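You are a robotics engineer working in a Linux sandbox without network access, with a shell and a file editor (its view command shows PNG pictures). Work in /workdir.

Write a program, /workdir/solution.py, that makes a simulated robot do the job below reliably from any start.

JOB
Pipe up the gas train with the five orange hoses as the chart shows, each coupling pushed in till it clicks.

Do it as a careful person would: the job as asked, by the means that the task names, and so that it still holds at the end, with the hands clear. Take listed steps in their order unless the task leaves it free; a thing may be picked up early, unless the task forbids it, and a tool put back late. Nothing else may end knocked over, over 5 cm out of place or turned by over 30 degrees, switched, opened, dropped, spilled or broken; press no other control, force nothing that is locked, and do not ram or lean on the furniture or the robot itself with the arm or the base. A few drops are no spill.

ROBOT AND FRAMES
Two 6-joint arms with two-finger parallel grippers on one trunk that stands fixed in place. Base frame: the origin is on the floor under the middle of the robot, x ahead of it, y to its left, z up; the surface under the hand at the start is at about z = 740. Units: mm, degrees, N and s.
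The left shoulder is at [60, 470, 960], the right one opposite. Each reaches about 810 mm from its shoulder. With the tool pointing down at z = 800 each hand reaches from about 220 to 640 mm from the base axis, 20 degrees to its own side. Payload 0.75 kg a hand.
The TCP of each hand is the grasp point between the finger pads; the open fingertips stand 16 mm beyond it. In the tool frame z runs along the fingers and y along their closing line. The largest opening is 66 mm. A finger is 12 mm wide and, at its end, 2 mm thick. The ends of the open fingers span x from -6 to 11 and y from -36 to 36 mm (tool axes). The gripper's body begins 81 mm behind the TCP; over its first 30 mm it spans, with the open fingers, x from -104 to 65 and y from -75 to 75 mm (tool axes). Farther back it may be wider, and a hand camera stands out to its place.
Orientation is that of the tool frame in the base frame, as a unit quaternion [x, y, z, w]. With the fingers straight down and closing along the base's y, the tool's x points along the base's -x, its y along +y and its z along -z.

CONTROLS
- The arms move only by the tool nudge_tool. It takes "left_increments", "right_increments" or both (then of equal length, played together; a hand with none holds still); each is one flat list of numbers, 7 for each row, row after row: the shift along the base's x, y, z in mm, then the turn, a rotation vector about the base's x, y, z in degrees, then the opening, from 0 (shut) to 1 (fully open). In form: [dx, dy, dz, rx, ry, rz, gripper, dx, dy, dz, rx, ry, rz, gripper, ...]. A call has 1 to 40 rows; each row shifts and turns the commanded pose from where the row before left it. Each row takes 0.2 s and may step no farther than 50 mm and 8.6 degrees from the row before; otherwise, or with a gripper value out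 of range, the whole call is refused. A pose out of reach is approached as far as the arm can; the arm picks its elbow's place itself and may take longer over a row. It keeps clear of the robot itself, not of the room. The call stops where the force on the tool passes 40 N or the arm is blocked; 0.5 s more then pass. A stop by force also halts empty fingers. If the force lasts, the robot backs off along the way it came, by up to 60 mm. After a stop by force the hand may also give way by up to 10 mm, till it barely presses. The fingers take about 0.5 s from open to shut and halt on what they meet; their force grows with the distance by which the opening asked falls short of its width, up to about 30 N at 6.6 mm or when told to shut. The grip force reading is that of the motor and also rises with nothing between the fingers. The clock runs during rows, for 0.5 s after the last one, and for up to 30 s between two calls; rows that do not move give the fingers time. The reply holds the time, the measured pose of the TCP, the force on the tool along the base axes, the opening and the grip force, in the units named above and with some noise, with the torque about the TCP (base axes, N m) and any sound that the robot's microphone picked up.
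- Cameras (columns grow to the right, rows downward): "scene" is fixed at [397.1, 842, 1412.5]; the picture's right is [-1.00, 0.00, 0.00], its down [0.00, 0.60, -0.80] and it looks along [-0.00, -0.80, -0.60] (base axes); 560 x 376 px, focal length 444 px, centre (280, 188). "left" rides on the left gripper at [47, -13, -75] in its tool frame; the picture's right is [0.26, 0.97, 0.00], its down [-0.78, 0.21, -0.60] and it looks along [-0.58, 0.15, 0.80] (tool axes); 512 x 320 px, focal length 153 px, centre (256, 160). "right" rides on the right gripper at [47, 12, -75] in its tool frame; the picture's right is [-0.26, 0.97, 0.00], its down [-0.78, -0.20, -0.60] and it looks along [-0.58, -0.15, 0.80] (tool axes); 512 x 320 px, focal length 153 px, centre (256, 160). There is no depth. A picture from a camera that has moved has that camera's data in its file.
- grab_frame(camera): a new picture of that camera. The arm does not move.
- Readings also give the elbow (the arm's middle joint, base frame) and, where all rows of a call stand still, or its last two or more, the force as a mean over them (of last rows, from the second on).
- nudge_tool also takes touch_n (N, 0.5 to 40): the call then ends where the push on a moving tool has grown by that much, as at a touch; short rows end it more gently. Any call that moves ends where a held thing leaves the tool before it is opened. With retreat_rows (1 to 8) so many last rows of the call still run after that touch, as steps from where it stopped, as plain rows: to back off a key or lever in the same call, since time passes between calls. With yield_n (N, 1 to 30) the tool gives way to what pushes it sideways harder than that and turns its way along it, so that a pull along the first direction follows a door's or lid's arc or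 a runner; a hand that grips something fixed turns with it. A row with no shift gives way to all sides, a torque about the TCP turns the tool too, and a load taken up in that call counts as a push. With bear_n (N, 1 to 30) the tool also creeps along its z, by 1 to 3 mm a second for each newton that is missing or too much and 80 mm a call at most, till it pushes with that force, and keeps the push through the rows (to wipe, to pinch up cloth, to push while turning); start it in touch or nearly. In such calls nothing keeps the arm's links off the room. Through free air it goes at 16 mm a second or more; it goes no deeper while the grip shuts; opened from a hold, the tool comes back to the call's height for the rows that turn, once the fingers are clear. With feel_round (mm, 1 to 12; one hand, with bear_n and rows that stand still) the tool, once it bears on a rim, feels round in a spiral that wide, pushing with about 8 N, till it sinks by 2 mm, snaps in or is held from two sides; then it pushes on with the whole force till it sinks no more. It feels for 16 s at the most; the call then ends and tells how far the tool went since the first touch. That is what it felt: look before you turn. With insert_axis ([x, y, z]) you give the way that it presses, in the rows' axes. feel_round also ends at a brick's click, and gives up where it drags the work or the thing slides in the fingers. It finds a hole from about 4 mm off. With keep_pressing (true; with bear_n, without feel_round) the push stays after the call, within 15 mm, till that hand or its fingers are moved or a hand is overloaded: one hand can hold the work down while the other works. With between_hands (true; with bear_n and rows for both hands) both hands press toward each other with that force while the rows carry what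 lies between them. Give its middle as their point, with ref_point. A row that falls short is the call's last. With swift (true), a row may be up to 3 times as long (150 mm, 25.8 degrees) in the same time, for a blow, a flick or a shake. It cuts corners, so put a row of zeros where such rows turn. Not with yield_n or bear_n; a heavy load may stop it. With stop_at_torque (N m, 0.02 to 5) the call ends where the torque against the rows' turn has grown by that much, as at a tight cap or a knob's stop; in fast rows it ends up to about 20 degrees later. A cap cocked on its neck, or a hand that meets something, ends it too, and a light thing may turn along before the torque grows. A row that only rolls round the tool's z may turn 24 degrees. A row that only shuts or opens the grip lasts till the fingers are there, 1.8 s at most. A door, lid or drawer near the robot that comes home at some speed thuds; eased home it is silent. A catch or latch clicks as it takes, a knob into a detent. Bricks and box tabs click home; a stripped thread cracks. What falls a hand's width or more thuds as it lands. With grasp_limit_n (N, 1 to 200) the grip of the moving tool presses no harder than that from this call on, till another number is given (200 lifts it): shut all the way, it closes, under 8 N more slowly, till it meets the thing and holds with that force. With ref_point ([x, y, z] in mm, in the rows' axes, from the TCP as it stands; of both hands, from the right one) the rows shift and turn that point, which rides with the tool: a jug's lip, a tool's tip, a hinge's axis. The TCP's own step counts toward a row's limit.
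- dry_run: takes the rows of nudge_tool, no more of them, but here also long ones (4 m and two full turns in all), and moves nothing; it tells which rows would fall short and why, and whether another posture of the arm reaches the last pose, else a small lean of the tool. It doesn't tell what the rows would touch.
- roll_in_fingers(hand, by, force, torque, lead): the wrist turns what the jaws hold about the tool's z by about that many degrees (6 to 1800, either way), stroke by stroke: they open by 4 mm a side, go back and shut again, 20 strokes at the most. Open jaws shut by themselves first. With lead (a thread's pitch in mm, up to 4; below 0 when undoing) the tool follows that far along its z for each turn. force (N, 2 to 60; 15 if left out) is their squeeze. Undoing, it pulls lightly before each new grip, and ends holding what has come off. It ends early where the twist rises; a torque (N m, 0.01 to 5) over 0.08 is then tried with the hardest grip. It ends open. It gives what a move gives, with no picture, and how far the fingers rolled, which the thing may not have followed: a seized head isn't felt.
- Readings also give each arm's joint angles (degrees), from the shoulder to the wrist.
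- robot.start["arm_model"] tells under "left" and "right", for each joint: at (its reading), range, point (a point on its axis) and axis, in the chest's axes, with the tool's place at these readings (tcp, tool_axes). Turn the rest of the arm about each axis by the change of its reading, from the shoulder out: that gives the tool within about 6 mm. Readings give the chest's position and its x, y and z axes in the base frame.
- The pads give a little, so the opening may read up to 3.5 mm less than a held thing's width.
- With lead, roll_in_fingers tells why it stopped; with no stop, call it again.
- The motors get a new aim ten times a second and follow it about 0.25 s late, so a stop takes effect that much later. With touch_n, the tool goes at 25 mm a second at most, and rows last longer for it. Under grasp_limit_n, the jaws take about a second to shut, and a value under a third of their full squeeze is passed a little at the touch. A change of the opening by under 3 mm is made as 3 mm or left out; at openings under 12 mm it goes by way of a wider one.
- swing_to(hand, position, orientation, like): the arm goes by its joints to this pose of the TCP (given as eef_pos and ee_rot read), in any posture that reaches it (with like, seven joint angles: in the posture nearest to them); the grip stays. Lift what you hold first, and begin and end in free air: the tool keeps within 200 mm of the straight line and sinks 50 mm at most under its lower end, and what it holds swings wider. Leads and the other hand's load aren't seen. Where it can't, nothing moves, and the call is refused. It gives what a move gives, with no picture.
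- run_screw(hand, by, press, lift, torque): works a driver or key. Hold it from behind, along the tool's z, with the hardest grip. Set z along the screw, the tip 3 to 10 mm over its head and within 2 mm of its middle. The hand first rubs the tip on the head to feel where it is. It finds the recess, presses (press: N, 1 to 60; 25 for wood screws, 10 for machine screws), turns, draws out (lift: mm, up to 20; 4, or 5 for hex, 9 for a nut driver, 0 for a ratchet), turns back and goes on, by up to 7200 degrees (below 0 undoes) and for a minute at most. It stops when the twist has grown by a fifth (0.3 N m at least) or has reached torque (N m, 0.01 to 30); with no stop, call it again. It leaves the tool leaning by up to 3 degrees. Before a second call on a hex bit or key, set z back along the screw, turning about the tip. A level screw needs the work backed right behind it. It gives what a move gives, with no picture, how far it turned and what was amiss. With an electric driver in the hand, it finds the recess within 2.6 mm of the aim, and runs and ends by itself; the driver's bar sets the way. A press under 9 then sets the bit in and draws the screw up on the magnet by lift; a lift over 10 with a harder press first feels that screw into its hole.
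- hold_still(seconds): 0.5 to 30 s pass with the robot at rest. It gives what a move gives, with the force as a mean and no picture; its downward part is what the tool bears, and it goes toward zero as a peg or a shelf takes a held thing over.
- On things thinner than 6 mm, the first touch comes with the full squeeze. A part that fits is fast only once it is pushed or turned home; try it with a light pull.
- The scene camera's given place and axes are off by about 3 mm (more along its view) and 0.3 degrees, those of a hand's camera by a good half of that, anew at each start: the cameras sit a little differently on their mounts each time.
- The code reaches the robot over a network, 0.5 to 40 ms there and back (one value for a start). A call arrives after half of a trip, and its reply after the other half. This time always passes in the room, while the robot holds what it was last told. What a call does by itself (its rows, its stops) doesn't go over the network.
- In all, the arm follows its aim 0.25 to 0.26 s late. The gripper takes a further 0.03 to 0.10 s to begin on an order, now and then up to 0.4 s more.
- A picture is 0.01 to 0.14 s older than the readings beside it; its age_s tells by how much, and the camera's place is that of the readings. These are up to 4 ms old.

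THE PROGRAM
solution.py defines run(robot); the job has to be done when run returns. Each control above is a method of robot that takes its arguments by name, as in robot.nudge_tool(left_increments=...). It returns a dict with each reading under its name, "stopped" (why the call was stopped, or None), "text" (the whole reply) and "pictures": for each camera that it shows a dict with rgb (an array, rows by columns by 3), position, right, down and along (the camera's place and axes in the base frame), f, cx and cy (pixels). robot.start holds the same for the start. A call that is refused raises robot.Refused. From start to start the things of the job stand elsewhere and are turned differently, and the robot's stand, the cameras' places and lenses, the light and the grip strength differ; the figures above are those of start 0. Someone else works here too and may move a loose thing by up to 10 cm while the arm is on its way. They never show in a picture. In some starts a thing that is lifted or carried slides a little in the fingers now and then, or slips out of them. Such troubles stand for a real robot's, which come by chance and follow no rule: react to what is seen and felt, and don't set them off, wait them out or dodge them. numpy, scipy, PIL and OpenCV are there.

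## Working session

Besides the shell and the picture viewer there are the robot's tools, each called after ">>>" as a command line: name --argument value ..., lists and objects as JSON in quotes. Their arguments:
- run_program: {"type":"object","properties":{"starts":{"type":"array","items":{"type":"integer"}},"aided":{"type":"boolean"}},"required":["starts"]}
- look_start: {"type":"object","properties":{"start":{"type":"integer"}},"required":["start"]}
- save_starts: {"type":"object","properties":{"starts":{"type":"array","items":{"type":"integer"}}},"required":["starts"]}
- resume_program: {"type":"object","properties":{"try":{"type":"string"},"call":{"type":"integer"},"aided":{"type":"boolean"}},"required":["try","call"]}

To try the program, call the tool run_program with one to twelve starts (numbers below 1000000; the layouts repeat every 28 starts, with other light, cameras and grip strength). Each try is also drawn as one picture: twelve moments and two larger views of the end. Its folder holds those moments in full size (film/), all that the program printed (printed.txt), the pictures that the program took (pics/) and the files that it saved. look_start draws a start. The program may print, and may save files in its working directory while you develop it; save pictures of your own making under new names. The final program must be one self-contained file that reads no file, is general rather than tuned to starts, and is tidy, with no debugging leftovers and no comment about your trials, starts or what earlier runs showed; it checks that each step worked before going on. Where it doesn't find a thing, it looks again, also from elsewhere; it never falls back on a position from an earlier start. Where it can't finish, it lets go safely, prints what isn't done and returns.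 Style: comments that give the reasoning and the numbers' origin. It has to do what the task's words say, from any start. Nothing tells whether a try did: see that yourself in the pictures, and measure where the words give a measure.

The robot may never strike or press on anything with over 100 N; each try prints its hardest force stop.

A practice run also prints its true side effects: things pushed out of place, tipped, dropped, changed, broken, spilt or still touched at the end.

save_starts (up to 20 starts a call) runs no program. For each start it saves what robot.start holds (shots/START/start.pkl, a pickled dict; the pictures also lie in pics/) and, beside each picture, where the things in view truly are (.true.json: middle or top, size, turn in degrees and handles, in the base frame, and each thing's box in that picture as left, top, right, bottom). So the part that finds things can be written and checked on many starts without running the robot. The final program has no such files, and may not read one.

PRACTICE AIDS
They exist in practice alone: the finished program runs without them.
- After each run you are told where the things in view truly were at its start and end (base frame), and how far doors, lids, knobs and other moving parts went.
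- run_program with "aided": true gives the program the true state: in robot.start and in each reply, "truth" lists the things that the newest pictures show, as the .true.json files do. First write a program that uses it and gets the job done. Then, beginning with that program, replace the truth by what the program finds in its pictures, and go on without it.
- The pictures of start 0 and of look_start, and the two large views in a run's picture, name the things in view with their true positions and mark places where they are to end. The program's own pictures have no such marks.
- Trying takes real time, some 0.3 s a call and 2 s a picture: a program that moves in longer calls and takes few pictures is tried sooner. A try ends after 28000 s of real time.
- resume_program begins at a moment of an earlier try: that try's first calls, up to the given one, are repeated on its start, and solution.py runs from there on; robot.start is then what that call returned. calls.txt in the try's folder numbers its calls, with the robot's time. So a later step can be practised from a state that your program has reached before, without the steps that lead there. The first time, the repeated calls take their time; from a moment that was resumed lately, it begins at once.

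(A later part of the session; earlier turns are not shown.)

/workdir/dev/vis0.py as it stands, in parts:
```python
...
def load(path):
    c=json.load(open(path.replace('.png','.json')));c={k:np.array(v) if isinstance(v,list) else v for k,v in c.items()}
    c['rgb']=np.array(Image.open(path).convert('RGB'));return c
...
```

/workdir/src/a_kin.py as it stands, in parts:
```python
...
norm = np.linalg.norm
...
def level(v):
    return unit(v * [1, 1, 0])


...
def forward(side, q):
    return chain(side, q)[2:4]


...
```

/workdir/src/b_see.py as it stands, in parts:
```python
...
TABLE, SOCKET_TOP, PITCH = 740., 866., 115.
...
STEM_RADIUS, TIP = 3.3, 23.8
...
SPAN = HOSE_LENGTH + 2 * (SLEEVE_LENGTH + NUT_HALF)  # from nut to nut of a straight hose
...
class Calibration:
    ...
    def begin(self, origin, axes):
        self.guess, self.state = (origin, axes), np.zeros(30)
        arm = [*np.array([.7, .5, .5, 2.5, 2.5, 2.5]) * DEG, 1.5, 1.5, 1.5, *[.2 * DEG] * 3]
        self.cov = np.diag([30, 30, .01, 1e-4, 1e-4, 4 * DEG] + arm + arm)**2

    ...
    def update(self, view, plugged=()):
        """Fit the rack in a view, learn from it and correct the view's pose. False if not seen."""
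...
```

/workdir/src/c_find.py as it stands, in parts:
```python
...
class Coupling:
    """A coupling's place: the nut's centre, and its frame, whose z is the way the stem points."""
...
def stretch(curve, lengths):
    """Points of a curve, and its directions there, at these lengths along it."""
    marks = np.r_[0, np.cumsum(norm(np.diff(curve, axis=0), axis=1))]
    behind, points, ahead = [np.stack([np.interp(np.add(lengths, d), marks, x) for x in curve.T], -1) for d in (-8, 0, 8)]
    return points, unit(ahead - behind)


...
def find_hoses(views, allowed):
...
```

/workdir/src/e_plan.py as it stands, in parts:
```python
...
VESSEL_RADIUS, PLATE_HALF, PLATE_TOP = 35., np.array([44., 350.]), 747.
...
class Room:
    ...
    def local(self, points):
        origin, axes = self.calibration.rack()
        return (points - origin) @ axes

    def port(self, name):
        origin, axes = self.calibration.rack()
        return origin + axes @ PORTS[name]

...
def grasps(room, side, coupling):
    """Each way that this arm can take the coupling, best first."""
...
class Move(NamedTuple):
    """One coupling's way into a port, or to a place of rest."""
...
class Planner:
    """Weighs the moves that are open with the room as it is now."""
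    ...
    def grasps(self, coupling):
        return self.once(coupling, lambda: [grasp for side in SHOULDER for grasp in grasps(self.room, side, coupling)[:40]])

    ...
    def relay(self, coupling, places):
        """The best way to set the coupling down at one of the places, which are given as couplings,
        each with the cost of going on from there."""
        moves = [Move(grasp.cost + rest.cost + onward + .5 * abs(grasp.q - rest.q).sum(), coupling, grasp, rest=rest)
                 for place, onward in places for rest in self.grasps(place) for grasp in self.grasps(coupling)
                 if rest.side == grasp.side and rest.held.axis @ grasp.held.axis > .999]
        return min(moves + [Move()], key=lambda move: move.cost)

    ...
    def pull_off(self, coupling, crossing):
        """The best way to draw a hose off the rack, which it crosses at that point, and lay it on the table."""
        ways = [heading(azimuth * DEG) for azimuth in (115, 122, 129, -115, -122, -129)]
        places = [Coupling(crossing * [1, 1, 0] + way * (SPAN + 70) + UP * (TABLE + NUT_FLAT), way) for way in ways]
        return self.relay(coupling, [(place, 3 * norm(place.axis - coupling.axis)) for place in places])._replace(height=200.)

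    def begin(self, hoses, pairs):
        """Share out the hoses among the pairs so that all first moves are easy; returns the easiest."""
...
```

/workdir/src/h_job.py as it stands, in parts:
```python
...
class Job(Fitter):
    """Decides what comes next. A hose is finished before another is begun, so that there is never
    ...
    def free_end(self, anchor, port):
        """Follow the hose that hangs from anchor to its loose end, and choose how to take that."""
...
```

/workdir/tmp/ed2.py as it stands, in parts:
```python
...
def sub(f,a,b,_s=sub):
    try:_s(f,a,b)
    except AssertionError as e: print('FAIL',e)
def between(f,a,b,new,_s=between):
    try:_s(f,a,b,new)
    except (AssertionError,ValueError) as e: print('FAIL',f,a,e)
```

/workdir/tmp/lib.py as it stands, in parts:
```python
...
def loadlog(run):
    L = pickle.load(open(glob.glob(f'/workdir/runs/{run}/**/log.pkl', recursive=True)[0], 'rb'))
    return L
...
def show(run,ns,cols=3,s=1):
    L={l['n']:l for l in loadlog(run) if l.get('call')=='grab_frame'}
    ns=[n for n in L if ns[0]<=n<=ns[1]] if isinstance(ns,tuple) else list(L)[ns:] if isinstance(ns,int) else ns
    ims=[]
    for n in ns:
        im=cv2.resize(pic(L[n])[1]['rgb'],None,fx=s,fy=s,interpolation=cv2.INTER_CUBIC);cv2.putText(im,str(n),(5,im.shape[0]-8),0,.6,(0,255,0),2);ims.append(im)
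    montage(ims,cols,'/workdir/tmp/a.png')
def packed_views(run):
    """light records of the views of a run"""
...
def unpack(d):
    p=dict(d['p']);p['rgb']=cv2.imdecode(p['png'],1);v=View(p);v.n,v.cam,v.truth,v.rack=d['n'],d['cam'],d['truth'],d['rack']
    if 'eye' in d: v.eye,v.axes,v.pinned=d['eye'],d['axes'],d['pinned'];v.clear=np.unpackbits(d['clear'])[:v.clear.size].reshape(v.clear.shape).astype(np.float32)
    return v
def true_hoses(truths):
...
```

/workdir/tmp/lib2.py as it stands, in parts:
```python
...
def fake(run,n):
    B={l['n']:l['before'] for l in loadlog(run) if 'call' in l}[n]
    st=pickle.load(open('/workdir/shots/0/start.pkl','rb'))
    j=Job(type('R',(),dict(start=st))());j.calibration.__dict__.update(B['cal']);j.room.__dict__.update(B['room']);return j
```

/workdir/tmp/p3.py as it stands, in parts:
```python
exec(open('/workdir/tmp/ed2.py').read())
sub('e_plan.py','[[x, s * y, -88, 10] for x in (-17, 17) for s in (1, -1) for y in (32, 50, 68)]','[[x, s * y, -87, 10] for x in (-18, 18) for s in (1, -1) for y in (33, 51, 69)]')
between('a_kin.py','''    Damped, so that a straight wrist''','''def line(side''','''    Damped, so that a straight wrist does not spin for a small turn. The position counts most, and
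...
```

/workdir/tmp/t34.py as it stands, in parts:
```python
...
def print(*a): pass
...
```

```bash
cd /workdir && grep -nE 'DROP|Looking|Letting|Stopped|MOVE|SEATED|traced|astride|found|close|Not done' runs/028_start63/out.txt | cut -c1-260 | tail -70; cat tmp/lib2.py; cat tmp/lib.py | head -80
```

```text
44:[95] Looking again: the nut is not between the fingers
45:[106] found [(0.95, [([382.0, -320.0, 748.0], 0.9, 2.0), ([348.0, 41.0, 751.0], 0.89, 2.0)]), (0.83, [([348.0, -423.0, 747.0], 0.82, 0.0)]), (0.95, [([477.0, 195.0, 749.0], 0.79, 0.0), ([496.0, -165.0, 752.0], 0.78, 0.0)]), (0.94, [([344.0, -129.0, 752.0], 
46:[106] MOVE BUBBLER IN  right cost 5.3 [348.4  41.5 750.9] [-0.   1.  -0.1] -138 [ 55.6  49.   73.9  20.4  41.  129.2]
53:[114]    closed 14.7 [ 6.  -0.9 12.8] slant 59.9
54:[115] DROP first [-204.2   71.6  799.3]
55:[118] Looking again: the hose is caught
56:[129] found [(0.96, [([382.0, -312.0, 747.0], 0.9, 1.6), ([350.0, 50.0, 749.0], 0.87, 3.6)]), (0.81, [([348.0, -423.0, 747.0], 0.88, 0.0)]), (0.95, [([500.0, -167.0, 747.0], 0.83, 0.0), ([477.0, 195.0, 749.0], 0.78, 0.0)]), (0.95, [([360.0, -131.0, 749.0], 
57:[129] MOVE DRYER IN  right cost 5.7 [ 381.5 -311.5  747.1] [ 0.1 -1.  -0.1] 138 [ 33.4  29.  113.8 -15.9  44.3 -49.9]
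66:[142]    closed 14.7 [ 6.7  0.3 11. ] slant 72.3
72:[150] DROP first [-30.9 -42.  918. ]
73:[153] Looking again: the hand was stopped near the port
74:[170] found [(0.94, [([372.0, -330.0, 746.0], 0.93, 0.0), ([398.0, 30.0, 748.0], 0.76, 0.0)]), (0.89, [([325.0, -88.0, 751.0], 0.91, 0.0), ([313.0, 274.0, 747.0], 0.58, 0.7)]), (0.96, [([500.0, -166.0, 748.0], 0.87, 0.0), ([478.0, 196.0, 748.0], 0.67, 0.2)]
75:[170] MOVE DRYER IN  right cost 3.6 [ 372.  -329.9  746.2] [-0.1 -1.  -0.1] 138 [ 30.3  27.7 116.4 -13.   43.7 -42.1]
82:[179]    closed 14.7 [ 4.3  0.4 10.5] slant 72.0
102:[206] SEATED DRYER IN True -0.3 0
103:[217] traced q 0.85 4 [426.5  79.7 762. ] [-0.3  0.2 -0.9] dist 202 az 130
104:[221]    close 2 [426.9  79.3 760.8] [-0.3  0.2 -0.9] 0.54 0.61
106:[221] MOVE WASHER OUT  left cost 0.5 [426.9  79.3 760.8] [-0.3  0.2 -0.9] None [ -57.8   41.9   94.7 -115.6  -34.5   87.4]
113:[231]    closed 13.6 [8.3 0.6 7.8] slant 61.3
148:[283] SEATED WASHER OUT True -0.0 1
149:[292] found [(0.82, [([346.0, -424.0, 748.0], 0.86, 0.0)]), (0.94, [([499.0, -167.0, 747.0], 0.83, 0.0), ([477.0, 194.0, 749.0], 0.82, 0.0)]), (0.9, [([325.0, -90.0, 751.0], 0.79, 0.0), ([314.0, 274.0, 747.0], 0.52, 1.1)]), (0.95, [([430.0, 544.0, 746.0], 
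150:[292] MOVE DRYER OUT  right cost 3.3 [325.3 -89.8 751.2] [ 0.1 -1.   0. ] 138 [ 60.   49.1  72.8 -10.4  73.6 -29.5]
157:[300]    closed 14.7 [ 3.6  0.5 10.3] slant 71.7
182:[336] SEATED DRYER OUT True -0.4 0
183:[347] traced q 0.89 4 [414.8  22.9 762.2] [-0.2  0.2 -0.9] dist 201 az 135
184:[351]    close 2 [415.6  22.9 761.1] [-0.2  0.2 -0.9] 0.60 0.63
186:[351] MOVE FLASK IN  right cost 0.7 [415.6  22.9 761.1] [-0.2  0.2 -0.9] None [ 63.9  49.8  84.8 -85.   31.6 134.1]
193:[359]    closed 14.0 [7.9 0.8 7.3] slant 60.3
226:[400] SEATED FLASK IN True -0.6 0
227:[409] found [(0.81, [([348.0, -423.0, 747.0], 0.88, 0.0)]), (0.95, [([499.0, -166.0, 747.0], 0.84, 3.2), ([478.0, 195.0, 748.0], 0.81, 3.2)]), (0.93, [([411.0, 179.0, 747.0], 0.7, 0.0), ([430.0, 543.0, 747.0], 0.61, 2.5)]), (0.84, [([606.0, -110.0, 834.0],
228:[409] MOVE NITROGEN OUT  left cost 3.2 [410.5 179.1 746.9] [-0.1 -1.  -0.1] 138 [-28.   35.  106.2 -44.   36.8 -76.2]
235:[417]    closed 14.7 [ 5.   0.9 13.6] slant 60.2
256:[441] SEATED NITROGEN OUT True 0.1 0
257:[448] traced q 0.69 4 [426.1 401.  762.3] [-0.2  0.2 -0.9] dist 201 az 131
258:[455]    close 2 [427.1 400.6 761.8] [-0.3  0.2 -0.9] 0.59 0.74
260:[455] MOVE TRAP IN  left cost 0.9 [427.1 400.6 761.8] [-0.3  0.2 -0.9] None [ -37.2   35.7  126.2   84.7   55.7 -134.1]
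267:[464]    closed 14.3 [7.9 0.6 7.4] slant 59.9
299:[505] SEATED TRAP IN True 0.0 0
300:[514] found [(0.95, [([499.0, -167.0, 747.0], 0.85, 3.6), ([477.0, 195.0, 749.0], 0.8, 3.6)]), (0.81, [([346.0, -424.0, 748.0], 0.84, 0.0)]), (0.32, [([633.0, -55.0, 805.0], 0.42, 20.1)]), (0.88, [([614.0, -108.0, 830.0], 0.34, 14.6)]), (0.46, [([608.0, -3
301:[514] MOVE BUBBLER IN  right cost 5.3 [ 346.2 -424.1  747.7] [-0.8 -0.6 -0. ] 138 [ 14.5  25.8 121.5  -9.2  47.8 -18. ]
308:[522]    closed 14.7 [ 4.3 -0.9 10.8] slant 71.6
333:[560] SEATED BUBBLER IN True -0.2 0
334:[570] traced q 0.84 4 [ 666.5 -189.6  766.3] [-0.3  0.4 -0.9] dist 111 az 11
336:[579] traced q 0.77 8 [ 665.9 -185.7  764.6] [-0.3  0.5 -0.8] dist 111 az 13
338:[579] Looking again: the hose's loose end is not seen within reach
339:[586] traced q 0.77 4 [ 664.8 -187.1  767.3] [-0.5  0.4 -0.8] dist 110 az 13
341:[594] traced q 0.77 8 [ 668.9 -183.3  761.5] [-0.3  0.5 -0.8] dist 115 az 14
343:[594] Looking again: the hose's loose end is not seen within reach
344:[602] traced q 0.62 4 [ 644.1 -222.6  821.1] [-1.  -0.2  0.1] dist 87 az -7
346:[610] traced q 0.66 8 [ 671.8 -183.3  759.9] [-0.1  0.5 -0.9] dist 117 az 14
348:[610] Looking again: the hose's loose end is not seen within reach
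349:[618] traced q 0.67 4 [ 815.  -227.4  857. ] [ 0.6 -0.4 -0.7] dist 258 az -4
351:[626] traced q 0.77 8 [ 673.5 -181.9  759.1] [-0.1  0.4 -0.9] dist 119 az 14
353:[626] Looking again: the hose's loose end is not seen within reach
354:[634] traced q 0.63 4 [ 512.7 -292.1  856.2] [-0.6  0.1 -0.8] dist 92 az -119
355:[644]    close 2 [ 512.2 -291.4  856.7] [-0.4  0.1 -0.9] 0.33 0.00
357:[652] traced q 0.73 10 [ 673.6 -182.7  760. ] [ 0.1  0.5 -0.9] dist 119 az 14
359:[652] Looking again: the hose's loose end is not seen within reach
360:[660] traced q 0.68 4 [ 658.5 -199.6  787.1] [-0.8  0.2 -0.6] dist 101 az 7
362:[668] traced q 0.76 8 [ 671.4 -183.1  760.1] [-0.2  0.4 -0.9] dist 117 az 14
364:[668] Looking again: the hose's loose end is not seen within reach
365:[676] traced q 0.64 4 [ 799.1 -185.5  833.6] [ 0.3  0.4 -0.9] dist 243 az 6
367:[684] traced q 0.68 8 [ 673.5 -180.9  759.1] [-0.1  0.4 -0.9] dist 120 az 15
369:[684] Looking again: the hose's loose end is not seen within reach
370:[692] traced q 0.71 4 [ 666.7 -188.6  766.1] [-0.4  0.3 -0.9] dist 111 az 12
372:[700] traced q 0.72 8 [ 667.1 -184.1  763.5] [-0.3  0.5 -0.8] dist 113 az 14
374:[700] Looking again: the hose's loose end is not seen within reach
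375:[701] Not done: WASHER IN
376:[701] Not done: TRAP OUT
377:[701] Not done: FLASK OUT
exec(open('/workdir/tmp/lib.py').read())
def fake(run,n):
    B={l['n']:l['before'] for l in loadlog(run) if 'call' in l}[n]
    st=pickle.load(open('/workdir/shots/0/start.pkl','rb'))
    j=Job(type('R',(),dict(start=st))());j.calibration.__dict__.update(B['cal']);j.room.__dict__.update(B['room']);return j
import pickle, glob, sys, os, time, json
from PIL import Image
for _f in sorted(glob.glob('/workdir/src/*.py')): exec(compile(open(_f).read(), _f, 'exec'))
np.set_printoptions(precision=2, suppress=True, linewidth=190)
def loadlog(run):
    L = pickle.load(open(glob.glob(f'/workdir/runs/{run}/**/log.pkl', recursive=True)[0], 'rb'))
    return L
def pic(entry):
    c, p = next(iter(entry['r']['pictures'].items())); p = dict(p); p['rgb'] = cv2.imdecode(p['png'], 1); return c, p
def montage(ims, cols, out):
    h = max(i.shape[0] for i in ims); w = max(i.shape[1] for i in ims); rows = (len(ims) + cols - 1) // cols
    M = np.zeros((rows * h, cols * w, 3), np.uint8)
    for k, i in enumerate(ims): M[k // cols * h:k // cols * h + i.shape[0], k % cols * w:k % cols * w + i.shape[1]] = i
    Image.fromarray(M).save(out)
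def dots(view, P, s=2, col=(0, 255, 0), im=None, r=1):
    if im is None: im = cv2.resize(np.clip(view.image,0,255).astype(np.uint8), None, fx=s, fy=s, interpolation=cv2.INTER_CUBIC)
    for p in view.project(np.atleast_2d(P)) * s:
        if abs(p).max() < 5000: cv2.circle(im, (int(p[0]), int(p[1])), r, col, -1)
    return im
def calibrated(run):
    L=loadlog(run);rk=[l for l in L if l.get('note')=='rack'][0];last=None
    st=pickle.load(open('/workdir/shots/%s/start.pkl'%(int(run.split('start')[1])%28),'rb'))
    C=Calibration(st);C.begin(rk['o'],rk['R']);V=[]
    for l in L:
        if l.get('call')=='grab_frame':
            c,p=pic(l);v=View(p);q=np.array(last[c+'_joint angles'])[[0,1,3,4,5,6]]*DEG*JOINT_SIGN[c]
            C.adopt(v,c,q,last[c+'_grip_width']);C.update(v);V.append(v)
        elif 'call' in l: last=l['r']
    for v in V: C.place(v)
    return C,V
def true_couplings(s):
    T={}
    for f in glob.glob(f'/workdir/shots/{s}/pics/*.true.json'):
        for t in json.load(open(f))['things']:
            if t['name']=='hose coupling': T[tuple(t['centre'])]=t
    return list(T.values())
def views_of(run):
    """list of views, with .n call number, .truth, .notes (following notes)"""
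    V=[];L=loadlog(run)
    for l in L:
        if l.get('call')=='grab_frame':
            c,p=pic(l);v=View(p);v.n=l['n'];v.cam=c;v.truth=l['r'].get('truth');v.notes=[];v.rack=None;V.append(v)
        elif l.get('note')=='view':
            v.eye,v.axes,v.pinned,v.clear,v.rack=l['eye'],l['axes'],l['pinned'],l['clear'].astype(np.float32),l['rack']
        elif 'note' in l and V: v.notes.append(l)
    return V
def show(run,ns,cols=3,s=1):
    L={l['n']:l for l in loadlog(run) if l.get('call')=='grab_frame'}
    ns=[n for n in L if ns[0]<=n<=ns[1]] if isinstance(ns,tuple) else list(L)[ns:] if isinstance(ns,int) else ns
    ims=[]
    for n in ns:
        im=cv2.resize(pic(L[n])[1]['rgb'],None,fx=s,fy=s,interpolation=cv2.INTER_CUBIC);cv2.putText(im,str(n),(5,im.shape[0]-8),0,.6,(0,255,0),2);ims.append(im)
    montage(ims,cols,'/workdir/tmp/a.png')
def packed_views(run):
    """light records of the views of a run"""
    V=[]
    for l in loadlog(run):
        if l.get('call')=='grab_frame':
            c,p=next(iter(l['r']['pictures'].items()));V.append(dict(p=p,n=l['n'],cam=c,truth=l['r'].get('truth'),notes=[],rack=None,before=l['before']))
        elif l.get('note')=='view': V[-1].update(eye=l['eye'],axes=l['axes'],pinned=l['pinned'],clear=np.packbits(l['clear']),rack=l['rack'])
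        elif 'note' in l and V: V[-1]['notes'].append(l)
    return V
def unpack(d):
    p=dict(d['p']);p['rgb']=cv2.imdecode(p['png'],1);v=View(p);v.n,v.cam,v.truth,v.rack=d['n'],d['cam'],d['truth'],d['rack']
    if 'eye' in d: v.eye,v.axes,v.pinned=d['eye'],d['axes'],d['pinned'];v.clear=np.unpackbits(d['clear'])[:v.clear.size].reshape(v.clear.shape).astype(np.float32)
    return v
def true_hoses(truths):
    H={}
    for T in truths:
        cur=None
        for t in T or []:
            if t['name']=='gas hose':
                cur=next((h for h in H.values() if norm(np.array(h['centre'])-t['centre'])<6),None)
                if cur is None: cur=H[len(H)]=dict(t,ends=[])
            elif t['name']=='hose coupling' and cur is not None:
                if min(norm(np.array(c)-t['centre']) for c in cur['corners'])<45 and not any(norm(np.array(e['centre'])-t['centre'])<8 for e in cur['ends']): cur['ends'].append(t)
    return list(H.values())
```

```bash
cd /workdir && cat > tmp/u1.py <<'E'
exec(open('/workdir/tmp/lib2.py').read())
show('028_start63',[l['n'] for l in loadlog('028_start63') if l.get('call')=='grab_frame' and (505<l['n']<515 or 560<l['n']<580)][:12],3,1)
j=fake('028_start63',580)
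L=loadlog('028_start63')
tr=[l for l in L if l.get('note')=='traced'][-1]
print(tr['curve'][::2], tr['top'])
j.room.hose=tr['curve']
P=Planner(j.room)
for length in range(60,330,30):
    c=Coupling(*stretch(j.room.hose,length)); print(length,c.centre,j.room.local(c.centre),c.axis,len(P.grasps(c)))
E
python tmp/u1.py
```

```text
[[ 557.81 -211.36  888.2 ]
 [ 557.81 -211.36  908.2 ]
 [ 564.3  -209.59  926.85]
 [ 575.94 -212.24  942.68]
 [ 593.19 -214.18  952.54]
 [ 612.14 -214.99  958.79]
 [ 631.55 -218.27  956.43]
 [ 649.1  -219.97  947.01]
 [ 664.68 -221.55  934.61]
 [ 677.05 -225.87  919.55]
 [ 685.02 -224.61  901.44]
 [ 687.77 -220.89  882.16]
 [ 687.28 -219.09  862.28]
 [ 682.59 -216.27  843.08]
 [ 678.21 -210.85  824.52]
 [ 678.53 -204.37  805.64]
 [ 676.12 -198.42  787.27]] [ 557.81 -211.36  866.  ]
60 [ 575.94 -212.24  942.68] [  18.22 -173.46  942.68] [ 0.76 -0.14  0.63] 0
90 [ 602.48 -214.49  956.22] [  44.77 -175.7   956.22] [ 0.95 -0.04  0.31] 0
120 [ 631.55 -218.27  956.43] [  73.83 -179.46  956.43] [ 0.92 -0.14 -0.36] 0
150 [ 657.26 -220.78  941.28] [  99.55 -181.95  941.28] [ 0.78 -0.08 -0.62] 0
180 [ 677.05 -225.87  919.55] [ 119.34 -187.03  919.55] [ 0.56 -0.11 -0.82] 0
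210 [ 687.47 -222.05  892.09] [ 129.76 -183.21  892.09] [ 0.14  0.19 -0.97] 0
240 [ 687.28 -219.09  862.28] [ 129.57 -180.24  862.28] [-0.13  0.09 -0.99] 0
270 [ 679.71 -214.66  833.65] [ 121.99 -175.82  833.64] [-0.22  0.27 -0.94] 0
300 [ 678.53 -204.37  805.64] [ 120.81 -165.53  805.64] [ 0.07  0.24 -0.97] 0
```

View /workdir/tmp/a.png

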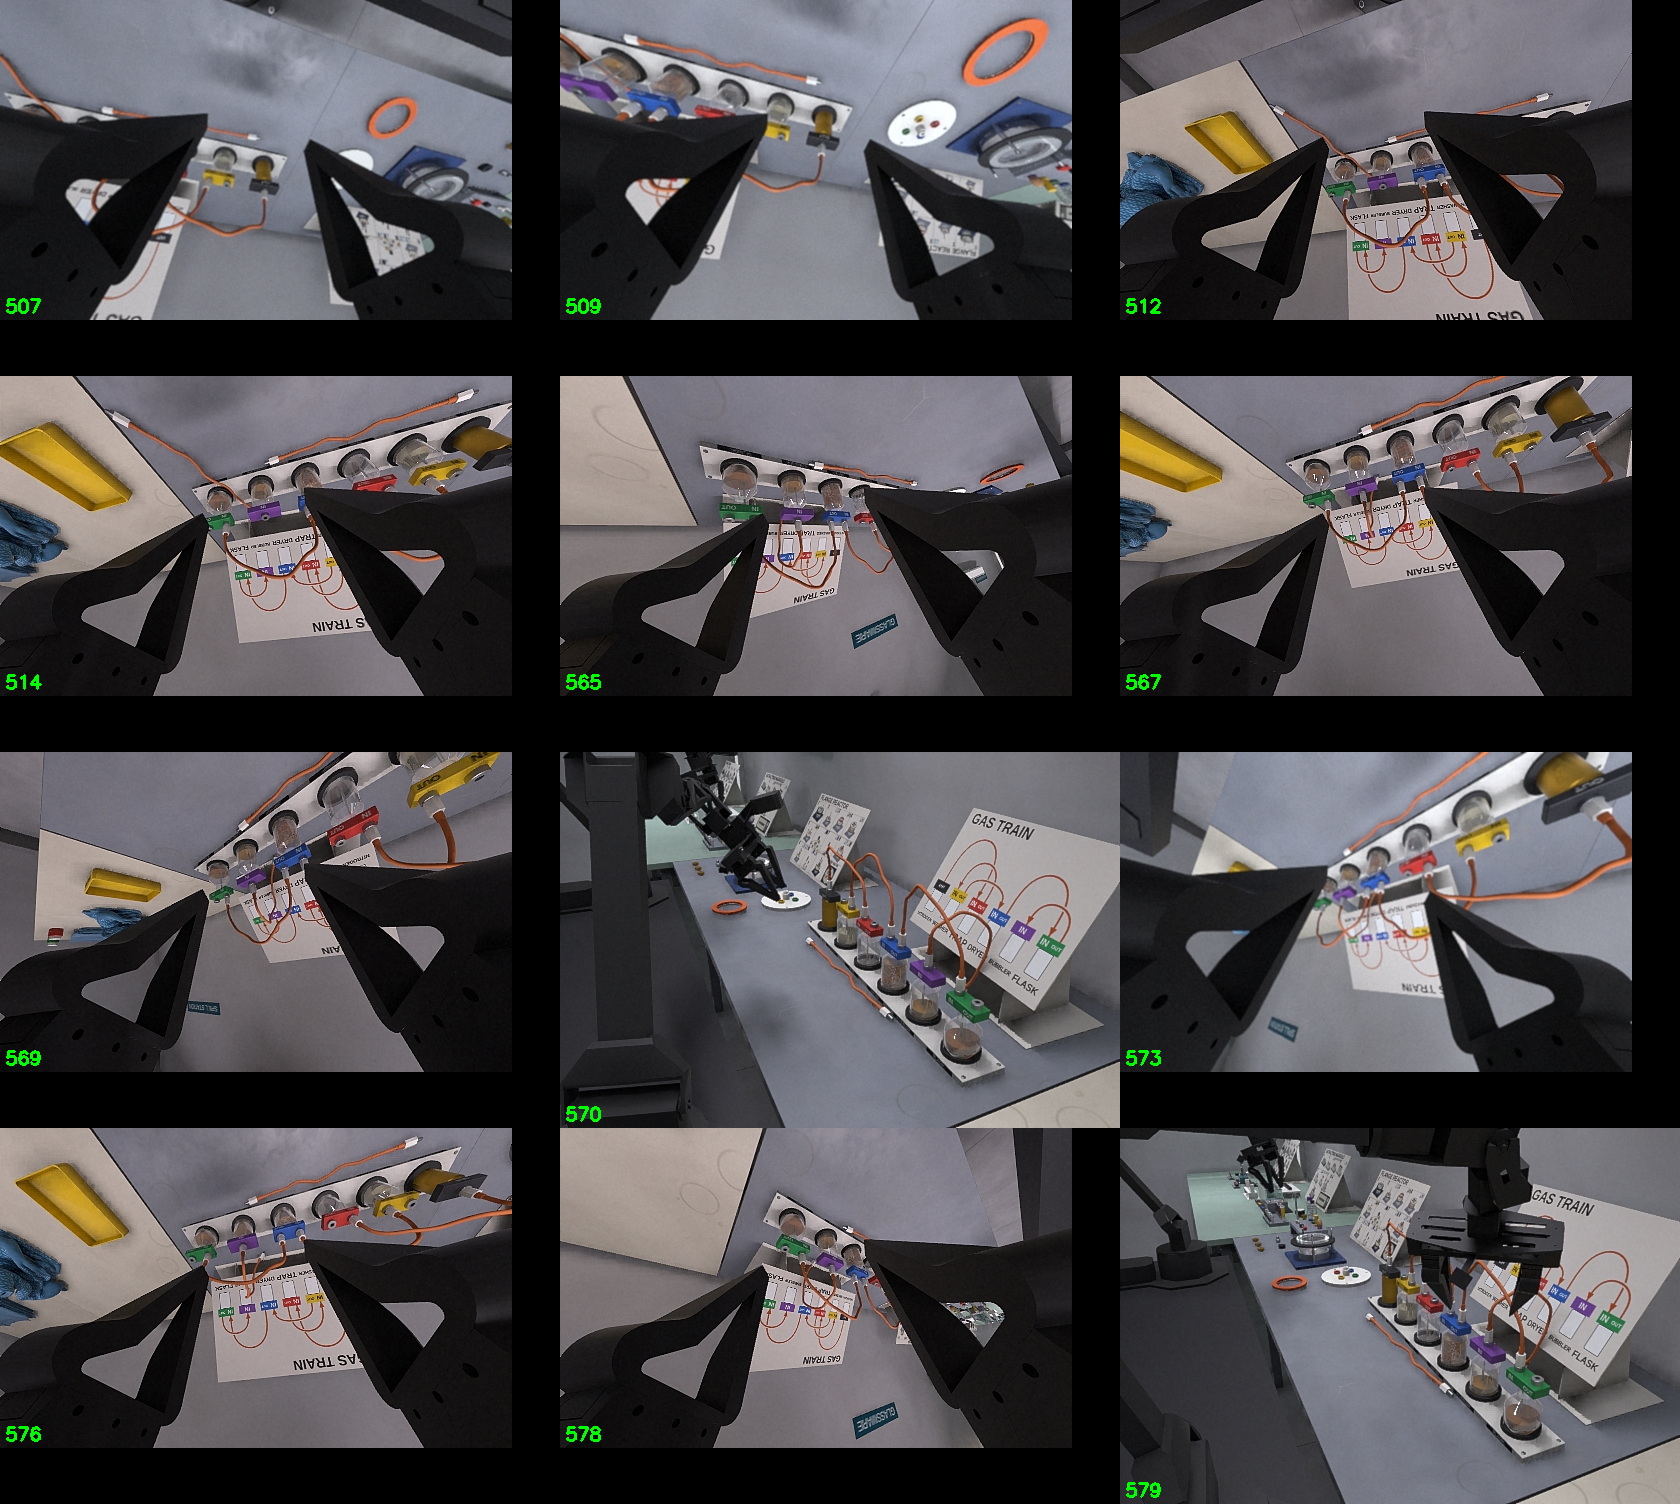

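```bash
cd /workdir && grep -H astride runs/02[5-8]_*/out.txt | cut -c1-200; cat tmp/g.sh; ls dev; ls runs | tail -50 | tr '\n' ' '; df -h /workdir | tail -1
```

```text
runs/025_start10/out.txt:[411] astride [435.7 -94.  756.3] -230.30056895822963 1 [('NITROGEN OUT', 'TRAP IN'), ('WASHER OUT', 'DRYER IN')]
runs/025_start26/out.txt:[28] astride [432.2 -27.5 758. ] 59.417007114436935 2 [('DRYER OUT', 'FLASK IN'), ('FLASK OUT', 'BUBBLER IN')]
runs/025_start26/out.txt:[135] astride [431.1 -26.8 758.6] 67.72597827398677 1 [('DRYER OUT', 'FLASK IN')]
runs/025_start26/out.txt:[225] astride [424.6 -36.9 757.9] 71.27570643148971 0 []
runs/025_start54/out.txt:[28] astride [430.7 -26.7 758.4] 56.88963272087317 2 [('DRYER OUT', 'FLASK IN'), ('FLASK OUT', 'BUBBLER IN')]
runs/025_start54/out.txt:[142] astride [430.2 -26.9 758.7] 63.3372372218123 1 [('DRYER OUT', 'FLASK IN')]
runs/025_start54/out.txt:[264] astride [421.6 -35.4 758.4] 70.21720497315216 0 []
runs/027_start82/out.txt:[28] astride [431.  -26.1 758.2] 60.36997903909662 2 [('DRYER OUT', 'FLASK IN'), ('FLASK OUT', 'BUBBLER IN')]
runs/027_start82/out.txt:[163] astride [429.9 -26.3 758.9] 71.44828687312535 1 [('DRYER OUT', 'FLASK IN')]
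runs/027_start82/out.txt:[267] astride [423.1 -36.  758.5] 69.39006104150504 0 []
#!/bin/bash
# g.sh RUN : compact story of every start
for d in /workdir/runs/$1_start*; do echo "== $(basename $d)"; grep -E "${2:-MOVE|SEATED|Looking|Stopped|STOP|Trace|Error|REFUSED|Not done}" $d/out.txt | cut -c1-${3:-150}; done
base.py
e10.py
e2.py
e20.py
e3.py
e4.py
e5.py
e6.py
e7.py
e8.py
e9.py
f_job_old.py
tap.py
vis0.py
024_start25 024_start26 025_start1 025_start10 025_start13 025_start17 025_start21 025_start22 025_start26 025_start27 025_start4 025_start5 025_start54 025_start8 026_start30 026_start31 026_start34 026_start35 026_start36 026_start37 026_start39 026_start40 026_start41 026_start42 026_start43 026_start55 027_start28 027_start29 027_start32 027_start33 027_start44 027_start46 027_start47 027_start48 027_start51 027_start52 027_start53 027_start82 028_start56 028_start57 028_start58 028_start59 028_start60 028_start61 028_start62 028_start63 028_start66 028_start73 028_start77 028_start78 /dev/vda        252G   12G   70G  15% /
```

```bash
cd /workdir && cat > tmp/u2.py <<'E'
# recompute the loose hoses of each survey and print how far their curves go behind the rack
exec(open('/workdir/tmp/lib2.py').read())
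import re
for run in sys.argv[1:]:
    ns=[int(m.group(1)) for m in re.finditer(r'^\[(\d+)\] found',open(f'/workdir/runs/{run}/out.txt').read(),re.M)]
    V=packed_views(run)
    st=pickle.load(open('/workdir/shots/0/start.pkl','rb'))
    for n in ns:
        ds=[d for d in V if d['n']<=n][-4:]
        B=ds[-1]['before']
        j=Job(type('R',(),dict(start=st))());j.calibration.__dict__.update(B['cal']);j.room.__dict__.update(B['room'])
        views=[unpack(d) for d in ds]
        hoses=find_hoses(views,j.on_bench)
        T=true_hoses([d['truth'] for d in ds])
        tl=[np.round(j.room.local(np.array(e['centre']))).tolist() for h in T for e in h['ends'] if j.room.local(np.array(e['centre']))[0]>-30 and not 874<e['centre'][2]<890]
        out=[]
        for h in hoses:
            L=j.room.local(h.curve); c=h.ends[0]
            near,far=j.room.local(c.centre-np.outer([0,SPAN],level(c.axis)))
            inside=abs(L[:,1])<350
            if c.centre[2]<TABLE+50 and (far[0]>0 or L[:,0].max()>-30):
                out.append('   q%.2f s%.2f ends %d near %s straight %s curve end %s maxx %.0f maxz %.0f'%(h.quality,c.score,len(h.ends),near.round(),far.round(),L[-1].round(),L[:,0].max(),L[:,2].max()))
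        if out or tl: print(run,n,'true behind:',tl);print('\n'.join(out))
E
sed -i 's/print("   /pass; print("   /' /dev/null; (python tmp/u2.py 028_start63 028_start58 028_start56 028_start57 028_start59 028_start60 027_start82 | grep -v refind > tmp/o1.txt &  python tmp/u2.py 028_start61 028_start62 028_start66 028_start73 028_start77 028_start78 025_start10 > tmp/o2.txt; wait); cat tmp/o1.txt tmp/o2.txt
```

```text
028_start63 87 true behind: [[94.0, -194.0, 748.0]]
   q0.84 s0.92 ends 1 near [-210. -384.  747.] straight [  70. -151.  747.] curve end [ 118. -181.  751.] maxx 118 maxz 751
028_start63 106 true behind: [[94.0, -194.0, 748.0]]
   q0.83 s0.82 ends 1 near [-210. -385.  747.] straight [  77. -161.  747.] curve end [ 125. -185.  749.] maxx 125 maxz 751
   q0.30 s0.30 ends 1 near [ -36. -260.  750.] straight [ 316. -166.  750.] curve end [ 335. -155.  748.] maxx 335 maxz 756
028_start63 129 true behind: [[94.0, -194.0, 748.0]]
   q0.81 s0.88 ends 1 near [-210. -385.  747.] straight [  70. -151.  747.] curve end [ 126. -191.  739.] maxx 126 maxz 750
   q0.30 s0.35 ends 1 near [ -34. -260.  748.] straight [ 318. -168.  748.] curve end [ 326. -126.  744.] maxx 326 maxz 755
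028_start63 170 true behind: [[94.0, -194.0, 748.0]]
   q0.81 s0.55 ends 1 near [-207. -380.  748.] straight [ 11. -89. 748.] curve end [ 124. -183.  753.] maxx 124 maxz 763
028_start63 292 true behind: [[94.0, -193.0, 748.0]]
   q0.82 s0.86 ends 1 near [-211. -385.  748.] straight [  75. -159.  748.] curve end [ 118. -186.  753.] maxx 118 maxz 753
   q0.29 s0.33 ends 1 near [ -37. -257.  751.] straight [ 327. -262.  751.] curve end [ 334. -155.  748.] maxx 334 maxz 753
028_start63 409 true behind: [[94.0, -193.0, 748.0]]
   q0.81 s0.88 ends 1 near [-209. -385.  747.] straight [  56. -135.  747.] curve end [ 126. -185.  748.] maxx 126 maxz 750
028_start63 514 true behind: []
   q0.81 s0.84 ends 1 near [-211. -385.  748.] straight [  69. -153.  748.] curve end [ 119. -183.  747.] maxx 119 maxz 750
   q0.29 s0.31 ends 1 near [ -34. -259.  748.] straight [ 315. -155.  748.] curve end [ 337. -155.  749.] maxx 337 maxz 756
028_start58 203 true behind: [[63.0, -45.0, 750.0]]
   q0.90 s0.92 ends 2 near [-202.  205.  747.] straight [ 58. -49. 747.] curve end [ 69. -56. 764.] maxx 69 maxz 764
028_start58 320 true behind: [[64.0, -45.0, 750.0]]
   q0.89 s0.93 ends 2 near [-202.  205.  748.] straight [ 58. -50. 748.] curve end [ 73. -58. 755.] maxx 73 maxz 756
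   q0.93 s0.53 ends 1 near [ 54. -33. 760.] straight [-215.  212.  760.] curve end [-220.  221.  750.] maxx 71 maxz 768
027_start82 28 true behind: [[133.0, 131.0, 761.0]]
   q0.54 s0.50 ends 1 near [-127.   11.  758.] straight [213. 143. 758.] curve end [181. 120. 938.] maxx 181 maxz 938
027_start82 163 true behind: [[132.0, 132.0, 760.0]]
   q0.57 s0.50 ends 1 near [-128.   12.  759.] straight [203. 165. 759.] curve end [172. 130. 945.] maxx 172 maxz 945
027_start82 267 true behind: [[129.0, 130.0, 760.0]]
   q0.57 s0.67 ends 1 near [-134.    1.  758.] straight [191. 166. 758.] curve end [167. 146. 922.] maxx 167 maxz 922
028_start66 491 true behind: []
   q0.92 s0.65 ends 2 near [-225. -476.  747.] straight [  53. -240.  747.] curve end [ -48. -150.  745.] maxx -48 maxz 754
028_start66 608 true behind: []
   q0.38 s0.36 ends 1 near [-226. -490.  748.] straight [ -84. -155.  748.] curve end [ -14. -168.  744.] maxx -14 maxz 753
028_start77 28 true behind: []
   q0.96 s0.89 ends 2 near [-228. -203.  746.] straight [-31. 103. 746.] curve end [-22. 125. 767.] maxx -22 maxz 767
028_start77 155 true behind: []
   q0.95 s0.91 ends 2 near [-228. -203.  746.] straight [-29. 102. 746.] curve end [-23. 126. 768.] maxx -23 maxz 768
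028_start77 187 true behind: [[67.0, -212.0, 752.0]]
   q0.86 s0.74 ends 1 near [-207. -444.  747.] straight [  10. -151.  747.] curve end [  85. -194.  749.] maxx 85 maxz 752
   q0.31 s0.32 ends 1 near [ -43. -285.  758.] straight [ 80.  58. 758.] curve end [278. -73. 749.] maxx 278 maxz 760
028_start77 333 true behind: [[67.0, -212.0, 752.0]]
   q0.86 s0.43 ends 1 near [-209. -442.  748.] straight [  46. -182.  748.] curve end [  86. -196.  751.] maxx 86 maxz 752
028_start77 373 true behind: [[67.0, -212.0, 752.0]]
   q0.85 s0.74 ends 1 near [-206. -444.  746.] straight [   2. -145.  746.] curve end [  86. -191.  751.] maxx 86 maxz 752
028_start77 471 true behind: [[67.0, -212.0, 752.0]]
   q0.85 s0.42 ends 1 near [-209. -423.  765.] straight [-58. -92. 765.] curve end [  93. -199.  746.] maxx 93 maxz 776
028_start77 485 true behind: [[67.0, -212.0, 752.0]]
   q0.80 s0.44 ends 1 near [-207. -435.  751.] straight [ -57. -103.  751.] curve end [  91. -196.  752.] maxx 91 maxz 761
   q0.27 s0.33 ends 1 near [ -34. -291.  748.] straight [195.  -8. 748.] curve end [262. -45. 744.] maxx 262 maxz 750
028_start77 499 true behind: [[67.0, -212.0, 752.0]]
   q0.90 s0.35 ends 1 near [-207. -439.  748.] straight [  64. -196.  748.] curve end [  91. -205.  742.] maxx 91 maxz 751
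025_start10 411 true behind: []
   q0.63 s0.40 ends 1 near [ -73. -100.  756.] straight [ 104. -418.  756.] curve end [ 150. -415.  741.] maxx 150 maxz 757
025_start10 510 true behind: [[19.0, -399.0, 874.0]]
   q0.54 s0.71 ends 1 near [-71. -96. 756.] straight [  38. -444.  756.] curve end [  68. -446.  745.] maxx 68 maxz 782sed: couldn't edit /dev/null: not a regular file
```

```bash
cd /workdir && for r in 025 026 027; do grep -HE 'Looking|Letting|Stopped' runs/${r}_start*/out.txt | cut -c6-150; done; ls runs/027_start28; cat runs/027_start28/printed.txt | head -30; sed -n 1,5p runs/027_start28/calls.txt | cut -c1-200; tail -2 runs/027_start28/calls.txt | cut -c1-200
```

```text
025_start10/out.txt:[111] Looking again: the nut is not between the fingers
025_start13/out.txt:[241] Looking again: the hand was stopped while reaching
025_start13/out.txt:[260] Looking again: the hand was stopped while reaching
025_start8/out.txt:[332] Looking again: the nut is not between the fingers
025_start8/out.txt:[493] Looking again: the nut is not between the fingers
026_start36/out.txt:[457] Looking again: the nut is not between the fingers
026_start39/out.txt:[348] Looking again: the stem could not be lined up
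027_start33/out.txt:[38] Looking again: the nut is not between the fingers
027_start47/out.txt:[288] Looking again: the stem could not be lined up
calls.txt
film
film.png
log.pkl
out.txt
pics
printed.txt
solution.py
real 767 s, 591 calls
1 1.2 s swing_to
2 1.2 s grab_frame
3 2.8 s swing_to
4 2.8 s grab_frame
5 2.8 s grab_frame
590 811.9 s swing_to
591 814.1 s nudge_tool
```

```bash
cd /workdir && cat tmp/ed2.py && cp -r src bak_028 && cat > tmp/p1.py <<'E'
exec(open('/workdir/tmp/ed2.py').read())
between('h_job.py','    def clear_rack(self, planner, hoses, pairs):','    def free_end(','''    def astride(self, hose, coupling):
        """Where the hose runs across the rack from this coupling in front of it, or None. A hose that
        the rack hides too much to be followed is taken to run on straight for most of its length."""
        curve = hose.curve if coupling is hose.ends[0] else hose.curve[::-1]
        if hose.quality < .75:
            curve = coupling.centre - np.outer(np.linspace(0, .6 * SPAN, 40), level(coupling.axis))
        x, y, _ = self.room.local(curve).T
        k = np.argmax(x > 0)
        return curve[k] if coupling.centre[2] < TABLE + 50 and x[0] < -PLATE_HALF[0] - TIP and k and abs(y[k]) < PLATE_HALF[1] else None

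    def clear_rack(self, planner, hoses, pairs):
        """If a hose lies across the rack, it has to come off before finished ones fence it in; and
        before that, whatever lies on its near end has to go to ports well away from it."""
        for hose, c in ((hose, c) for hose in hoses for c in hose.ends):
            place = self.astride(hose, c)
            if place is not None:
                on_top = [other for other in hoses if other is not hose and other.quality > .65
                          and norm(stretch(other.curve, np.arange(0, SPAN, 4))[0][:, :2] - c.centre[:2], axis=1).min() < 45]
                away = [pair for pair in pairs if abs(np.mean([self.room.port(name)[1] for name in pair]) - place[1]) > 160]
                print("astride", c.centre, place, len(on_top), away) #D
                return planner.begin(on_top, away) if on_top and away else planner.pull_off(c, place)
        return Move()

''')
E
python tmp/p1.py; grep -n "def astride" -A25 src/h_job.py | head -40
```

```text
exec(open('/workdir/tmp/ed.py').read())
def sub(f,a,b,_s=sub):
    try:_s(f,a,b)
    except AssertionError as e: print('FAIL',e)
def between(f,a,b,new,_s=between):
    try:_s(f,a,b,new)
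    except (AssertionError,ValueError) as e: print('FAIL',f,a,e)
44:    def astride(self, hose, coupling):
45-        """Where the hose runs across the rack from this coupling in front of it, or None. A hose that
46-        the rack hides too much to be followed is taken to run on straight for most of its length."""
47-        curve = hose.curve if coupling is hose.ends[0] else hose.curve[::-1]
48-        if hose.quality < .75:
49-            curve = coupling.centre - np.outer(np.linspace(0, .6 * SPAN, 40), level(coupling.axis))
50-        x, y, _ = self.room.local(curve).T
51-        k = np.argmax(x > 0)
52-        return curve[k] if coupling.centre[2] < TABLE + 50 and x[0] < -PLATE_HALF[0] - TIP and k and abs(y[k]) < PLATE_HALF[1] else None
53-
54-    def clear_rack(self, planner, hoses, pairs):
55-        """If a hose lies across the rack, it has to come off before finished ones fence it in; and
56-        before that, whatever lies on its near end has to go to ports well away from it."""
57-        for hose, c in ((hose, c) for hose in hoses for c in hose.ends):
58-            place = self.astride(hose, c)
59-            if place is not None:
60-                on_top = [other for other in hoses if other is not hose and other.quality > .65
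61-                          and norm(stretch(other.curve, np.arange(0, SPAN, 4))[0][:, :2] - c.centre[:2], axis=1).min() < 45]
62-                away = [pair for pair in pairs if abs(np.mean([self.room.port(name)[1] for name in pair]) - place[1]) > 160]
63-                print("astride", c.centre, place, len(on_top), away) #D
64-                return planner.begin(on_top, away) if on_top and away else planner.pull_off(c, place)
65-        return Move()
66-
67-    def free_end(self, anchor, port):
68-        """Follow the hose that hangs from anchor to its loose end, and choose how to take that."""
69-        room, top = self.room, self.room.port(anchor)
```

```bash
cd /workdir && cat > tmp/p2.py <<'E'
exec(open('/workdir/tmp/ed2.py').read())
sub('e_plan.py','''        """The best way to draw a hose off the rack, which it crosses at that point, and lay it on the table."""
''','''        """The best way to draw a hose off the rack, which it crosses at that point, and lay it on the
        table, short of the other things that stand beyond the rack's ends."""
''')
sub('e_plan.py','''        return self.relay(coupling, [(place, 3 * norm(place.axis - coupling.axis)) for place in places])._replace(height=200.)
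''','''        return self.relay(coupling, [(place, 3 * norm(place.axis - coupling.axis)) for place in places
                                     if abs(self.room.local(place.centre)[1]) < 500])._replace(height=200.)
''')
E
python tmp/p2.py; cat > tmp/u3.py <<'E'
exec(open('/workdir/tmp/lib2.py').read())
import re, builtins
_p=builtins.print
def print(*a): pass
for run in sys.argv[1:]:
    ns=[int(m.group(1)) for m in re.finditer(r'^\[(\d+)\] found',open(f'/workdir/runs/{run}/out.txt').read(),re.M)]
    V=packed_views(run)
    st=pickle.load(open('/workdir/shots/0/start.pkl','rb'))
    for n in ns:
        ds=[d for d in V if d['n']<=n][-4:]
        B=ds[-1]['before']
        j=Job(type('R',(),dict(start=st))());j.calibration.__dict__.update(B['cal']);j.room.__dict__.update(B['room'])
        views=[unpack(d) for d in ds]
        hoses=find_hoses(views,j.on_bench)
        T=true_hoses([d['truth'] for d in ds])
        tl=[np.round(j.room.local(np.array(e['centre']))).tolist() for h in T for e in h['ends'] if j.room.local(np.array(e['centre']))[0]>0 and not 874<e['centre'][2]<890]
        out=[]
        for h in hoses:
            for c in h.ends:
                p=j.astride(h,c)
                if p is not None:
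                    m=Planner(j.room).pull_off(c,p)
                    out.append('   q%.2f s%.2f near %s cross %s cost %.1f rest %s'%(h.quality,c.score,j.room.local(c.centre).round(),j.room.local(p).round(),m.cost,m.rest and (m.rest.side,j.room.local(forward(m.rest.side,m.rest.q)[0]).round())))
        if out or tl: _p(run,n,'true behind:',tl);_p('\n'.join(out),flush=True)
E
R=$(cd runs; ls -d 028_* 027_* 025_start10 025_start26); A=$(echo $R | tr ' ' '\n' | sed -n '1~2p'); B=$(echo $R | tr ' ' '\n' | sed -n '2~2p'); (timeout 560 python tmp/u3.py $A > tmp/o1.txt &  timeout 560 python tmp/u3.py $B > tmp/o2.txt; wait); cat tmp/o1.txt tmp/o2.txt
```

```text
025_start10 411 true behind: []
   q0.63 s0.40 near [ -73. -100.  756.] cross [   1. -232.  756.] cost 11.5 rest ('right', array([-271.,   95.,  759.]))
025_start10 510 true behind: [[19.0, -399.0, 874.0]]

028_start58 203 true behind: [[63.0, -45.0, 750.0]]
   q0.90 s0.92 near [-202.  205.  747.] cross [  7.  21. 755.] cost 1.6 rest ('left', array([-256.,  352.,  758.]))
028_start58 320 true behind: [[64.0, -45.0, 750.0]]
   q0.89 s0.93 near [-202.  205.  748.] cross [  0.  28. 754.] cost 1.7 rest ('left', array([-263.,  359.,  758.]))
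028_start77 187 true behind: [[67.0, -212.0, 752.0]]
   q0.86 s0.74 near [-207. -444.  747.] cross [   5. -248.  750.] cost 7.6 rest ('right', array([-263.,   80.,  758.]))
028_start77 333 true behind: [[67.0, -212.0, 752.0]]
   q0.86 s0.43 near [-209. -442.  748.] cross [   6. -247.  750.] cost 7.3 rest ('right', array([-262.,   81.,  758.]))
028_start77 373 true behind: [[67.0, -212.0, 752.0]]
   q0.85 s0.74 near [-206. -444.  746.] cross [   5. -247.  751.] cost 7.7 rest ('right', array([-263.,   81.,  758.]))
028_start77 471 true behind: [[67.0, -212.0, 752.0]]
   q0.85 s0.42 near [-209. -423.  765.] cross [   2. -251.  750.] cost 7.9 rest ('right', array([-266.,   77.,  758.]))
028_start77 485 true behind: [[67.0, -212.0, 752.0]]
   q0.80 s0.44 near [-207. -435.  751.] cross [   2. -256.  748.] cost 8.1 rest ('right', array([-266.,   72.,  758.]))
028_start77 499 true behind: [[67.0, -212.0, 752.0]]
   q0.90 s0.35 near [-207. -439.  748.] cross [   7. -244.  751.] cost 7.2 rest ('right', array([-260.,   84.,  758.]))
025_start26 28 true behind: [[132.0, 134.0, 761.0]]
   q0.54 s0.52 near [-126.   11.  758.] cross [  5.  61. 758.] cost 4.0 rest ('right', array([-262., -268.,  758.]))
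025_start26 135 true behind: [[132.0, 133.0, 760.0]]
   q0.57 s0.57 near [-127.   12.  759.] cross [  1.  68. 759.] cost 4.0 rest ('right', array([-266., -261.,  758.]))
025_start26 225 true behind: [[127.0, 132.0, 760.0]]
   q0.56 s0.71 near [-133.    2.  758.] cross [  1.  72. 758.] cost 3.9 rest ('right', array([-267., -257.,  758.]))
027_start82 28 true behind: [[133.0, 131.0, 761.0]]
   q0.54 s0.50 near [-127.   11.  758.] cross [  4.  62. 758.] cost 4.1 rest ('right', array([-264., -266.,  758.]))
027_start82 163 true behind: [[132.0, 132.0, 760.0]]
   q0.57 s0.50 near [-128.   12.  759.] cross [  4.  73. 759.] cost 4.0 rest ('right', array([-263., -255.,  758.]))
027_start82 267 true behind: [[129.0, 130.0, 760.0]]
   q0.57 s0.67 near [-134.    1.  758.] cross [  1.  70. 758.] cost 3.9 rest ('right', array([-267., -258.,  758.]))
028_start63 87 true behind: [[94.0, -194.0, 748.0]]
   q0.84 s0.92 near [-210. -384.  747.] cross [   2. -253.  750.] cost 6.9 rest ('right', array([-265.,   76.,  758.]))
028_start63 106 true behind: [[94.0, -194.0, 748.0]]
   q0.83 s0.82 near [-210. -385.  747.] cross [   2. -254.  750.] cost 6.8 rest ('right', array([-264.,   75.,  758.]))
028_start63 129 true behind: [[94.0, -194.0, 748.0]]
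   q0.81 s0.88 near [-210. -385.  747.] cross [   2. -253.  749.] cost 6.9 rest ('right', array([-264.,   76.,  758.]))
028_start63 170 true behind: [[94.0, -194.0, 748.0]]
   q0.81 s0.55 near [-207. -380.  748.] cross [   7. -248.  750.] cost 8.0 rest ('right', array([-259.,   81.,  758.]))
028_start63 292 true behind: [[94.0, -193.0, 748.0]]
   q0.82 s0.86 near [-211. -385.  748.] cross [   1. -254.  750.] cost 6.7 rest ('right', array([-266.,   75.,  758.]))
028_start63 409 true behind: [[94.0, -193.0, 748.0]]
   q0.81 s0.88 near [-209. -385.  747.] cross [   2. -252.  748.] cost 7.0 rest ('right', array([-265.,   77.,  758.]))
028_start63 514 true behind: []
   q0.81 s0.84 near [-211. -385.  748.] cross [   0. -253.  749.] cost 6.8 rest ('right', array([-266.,   76.,  758.]))
```

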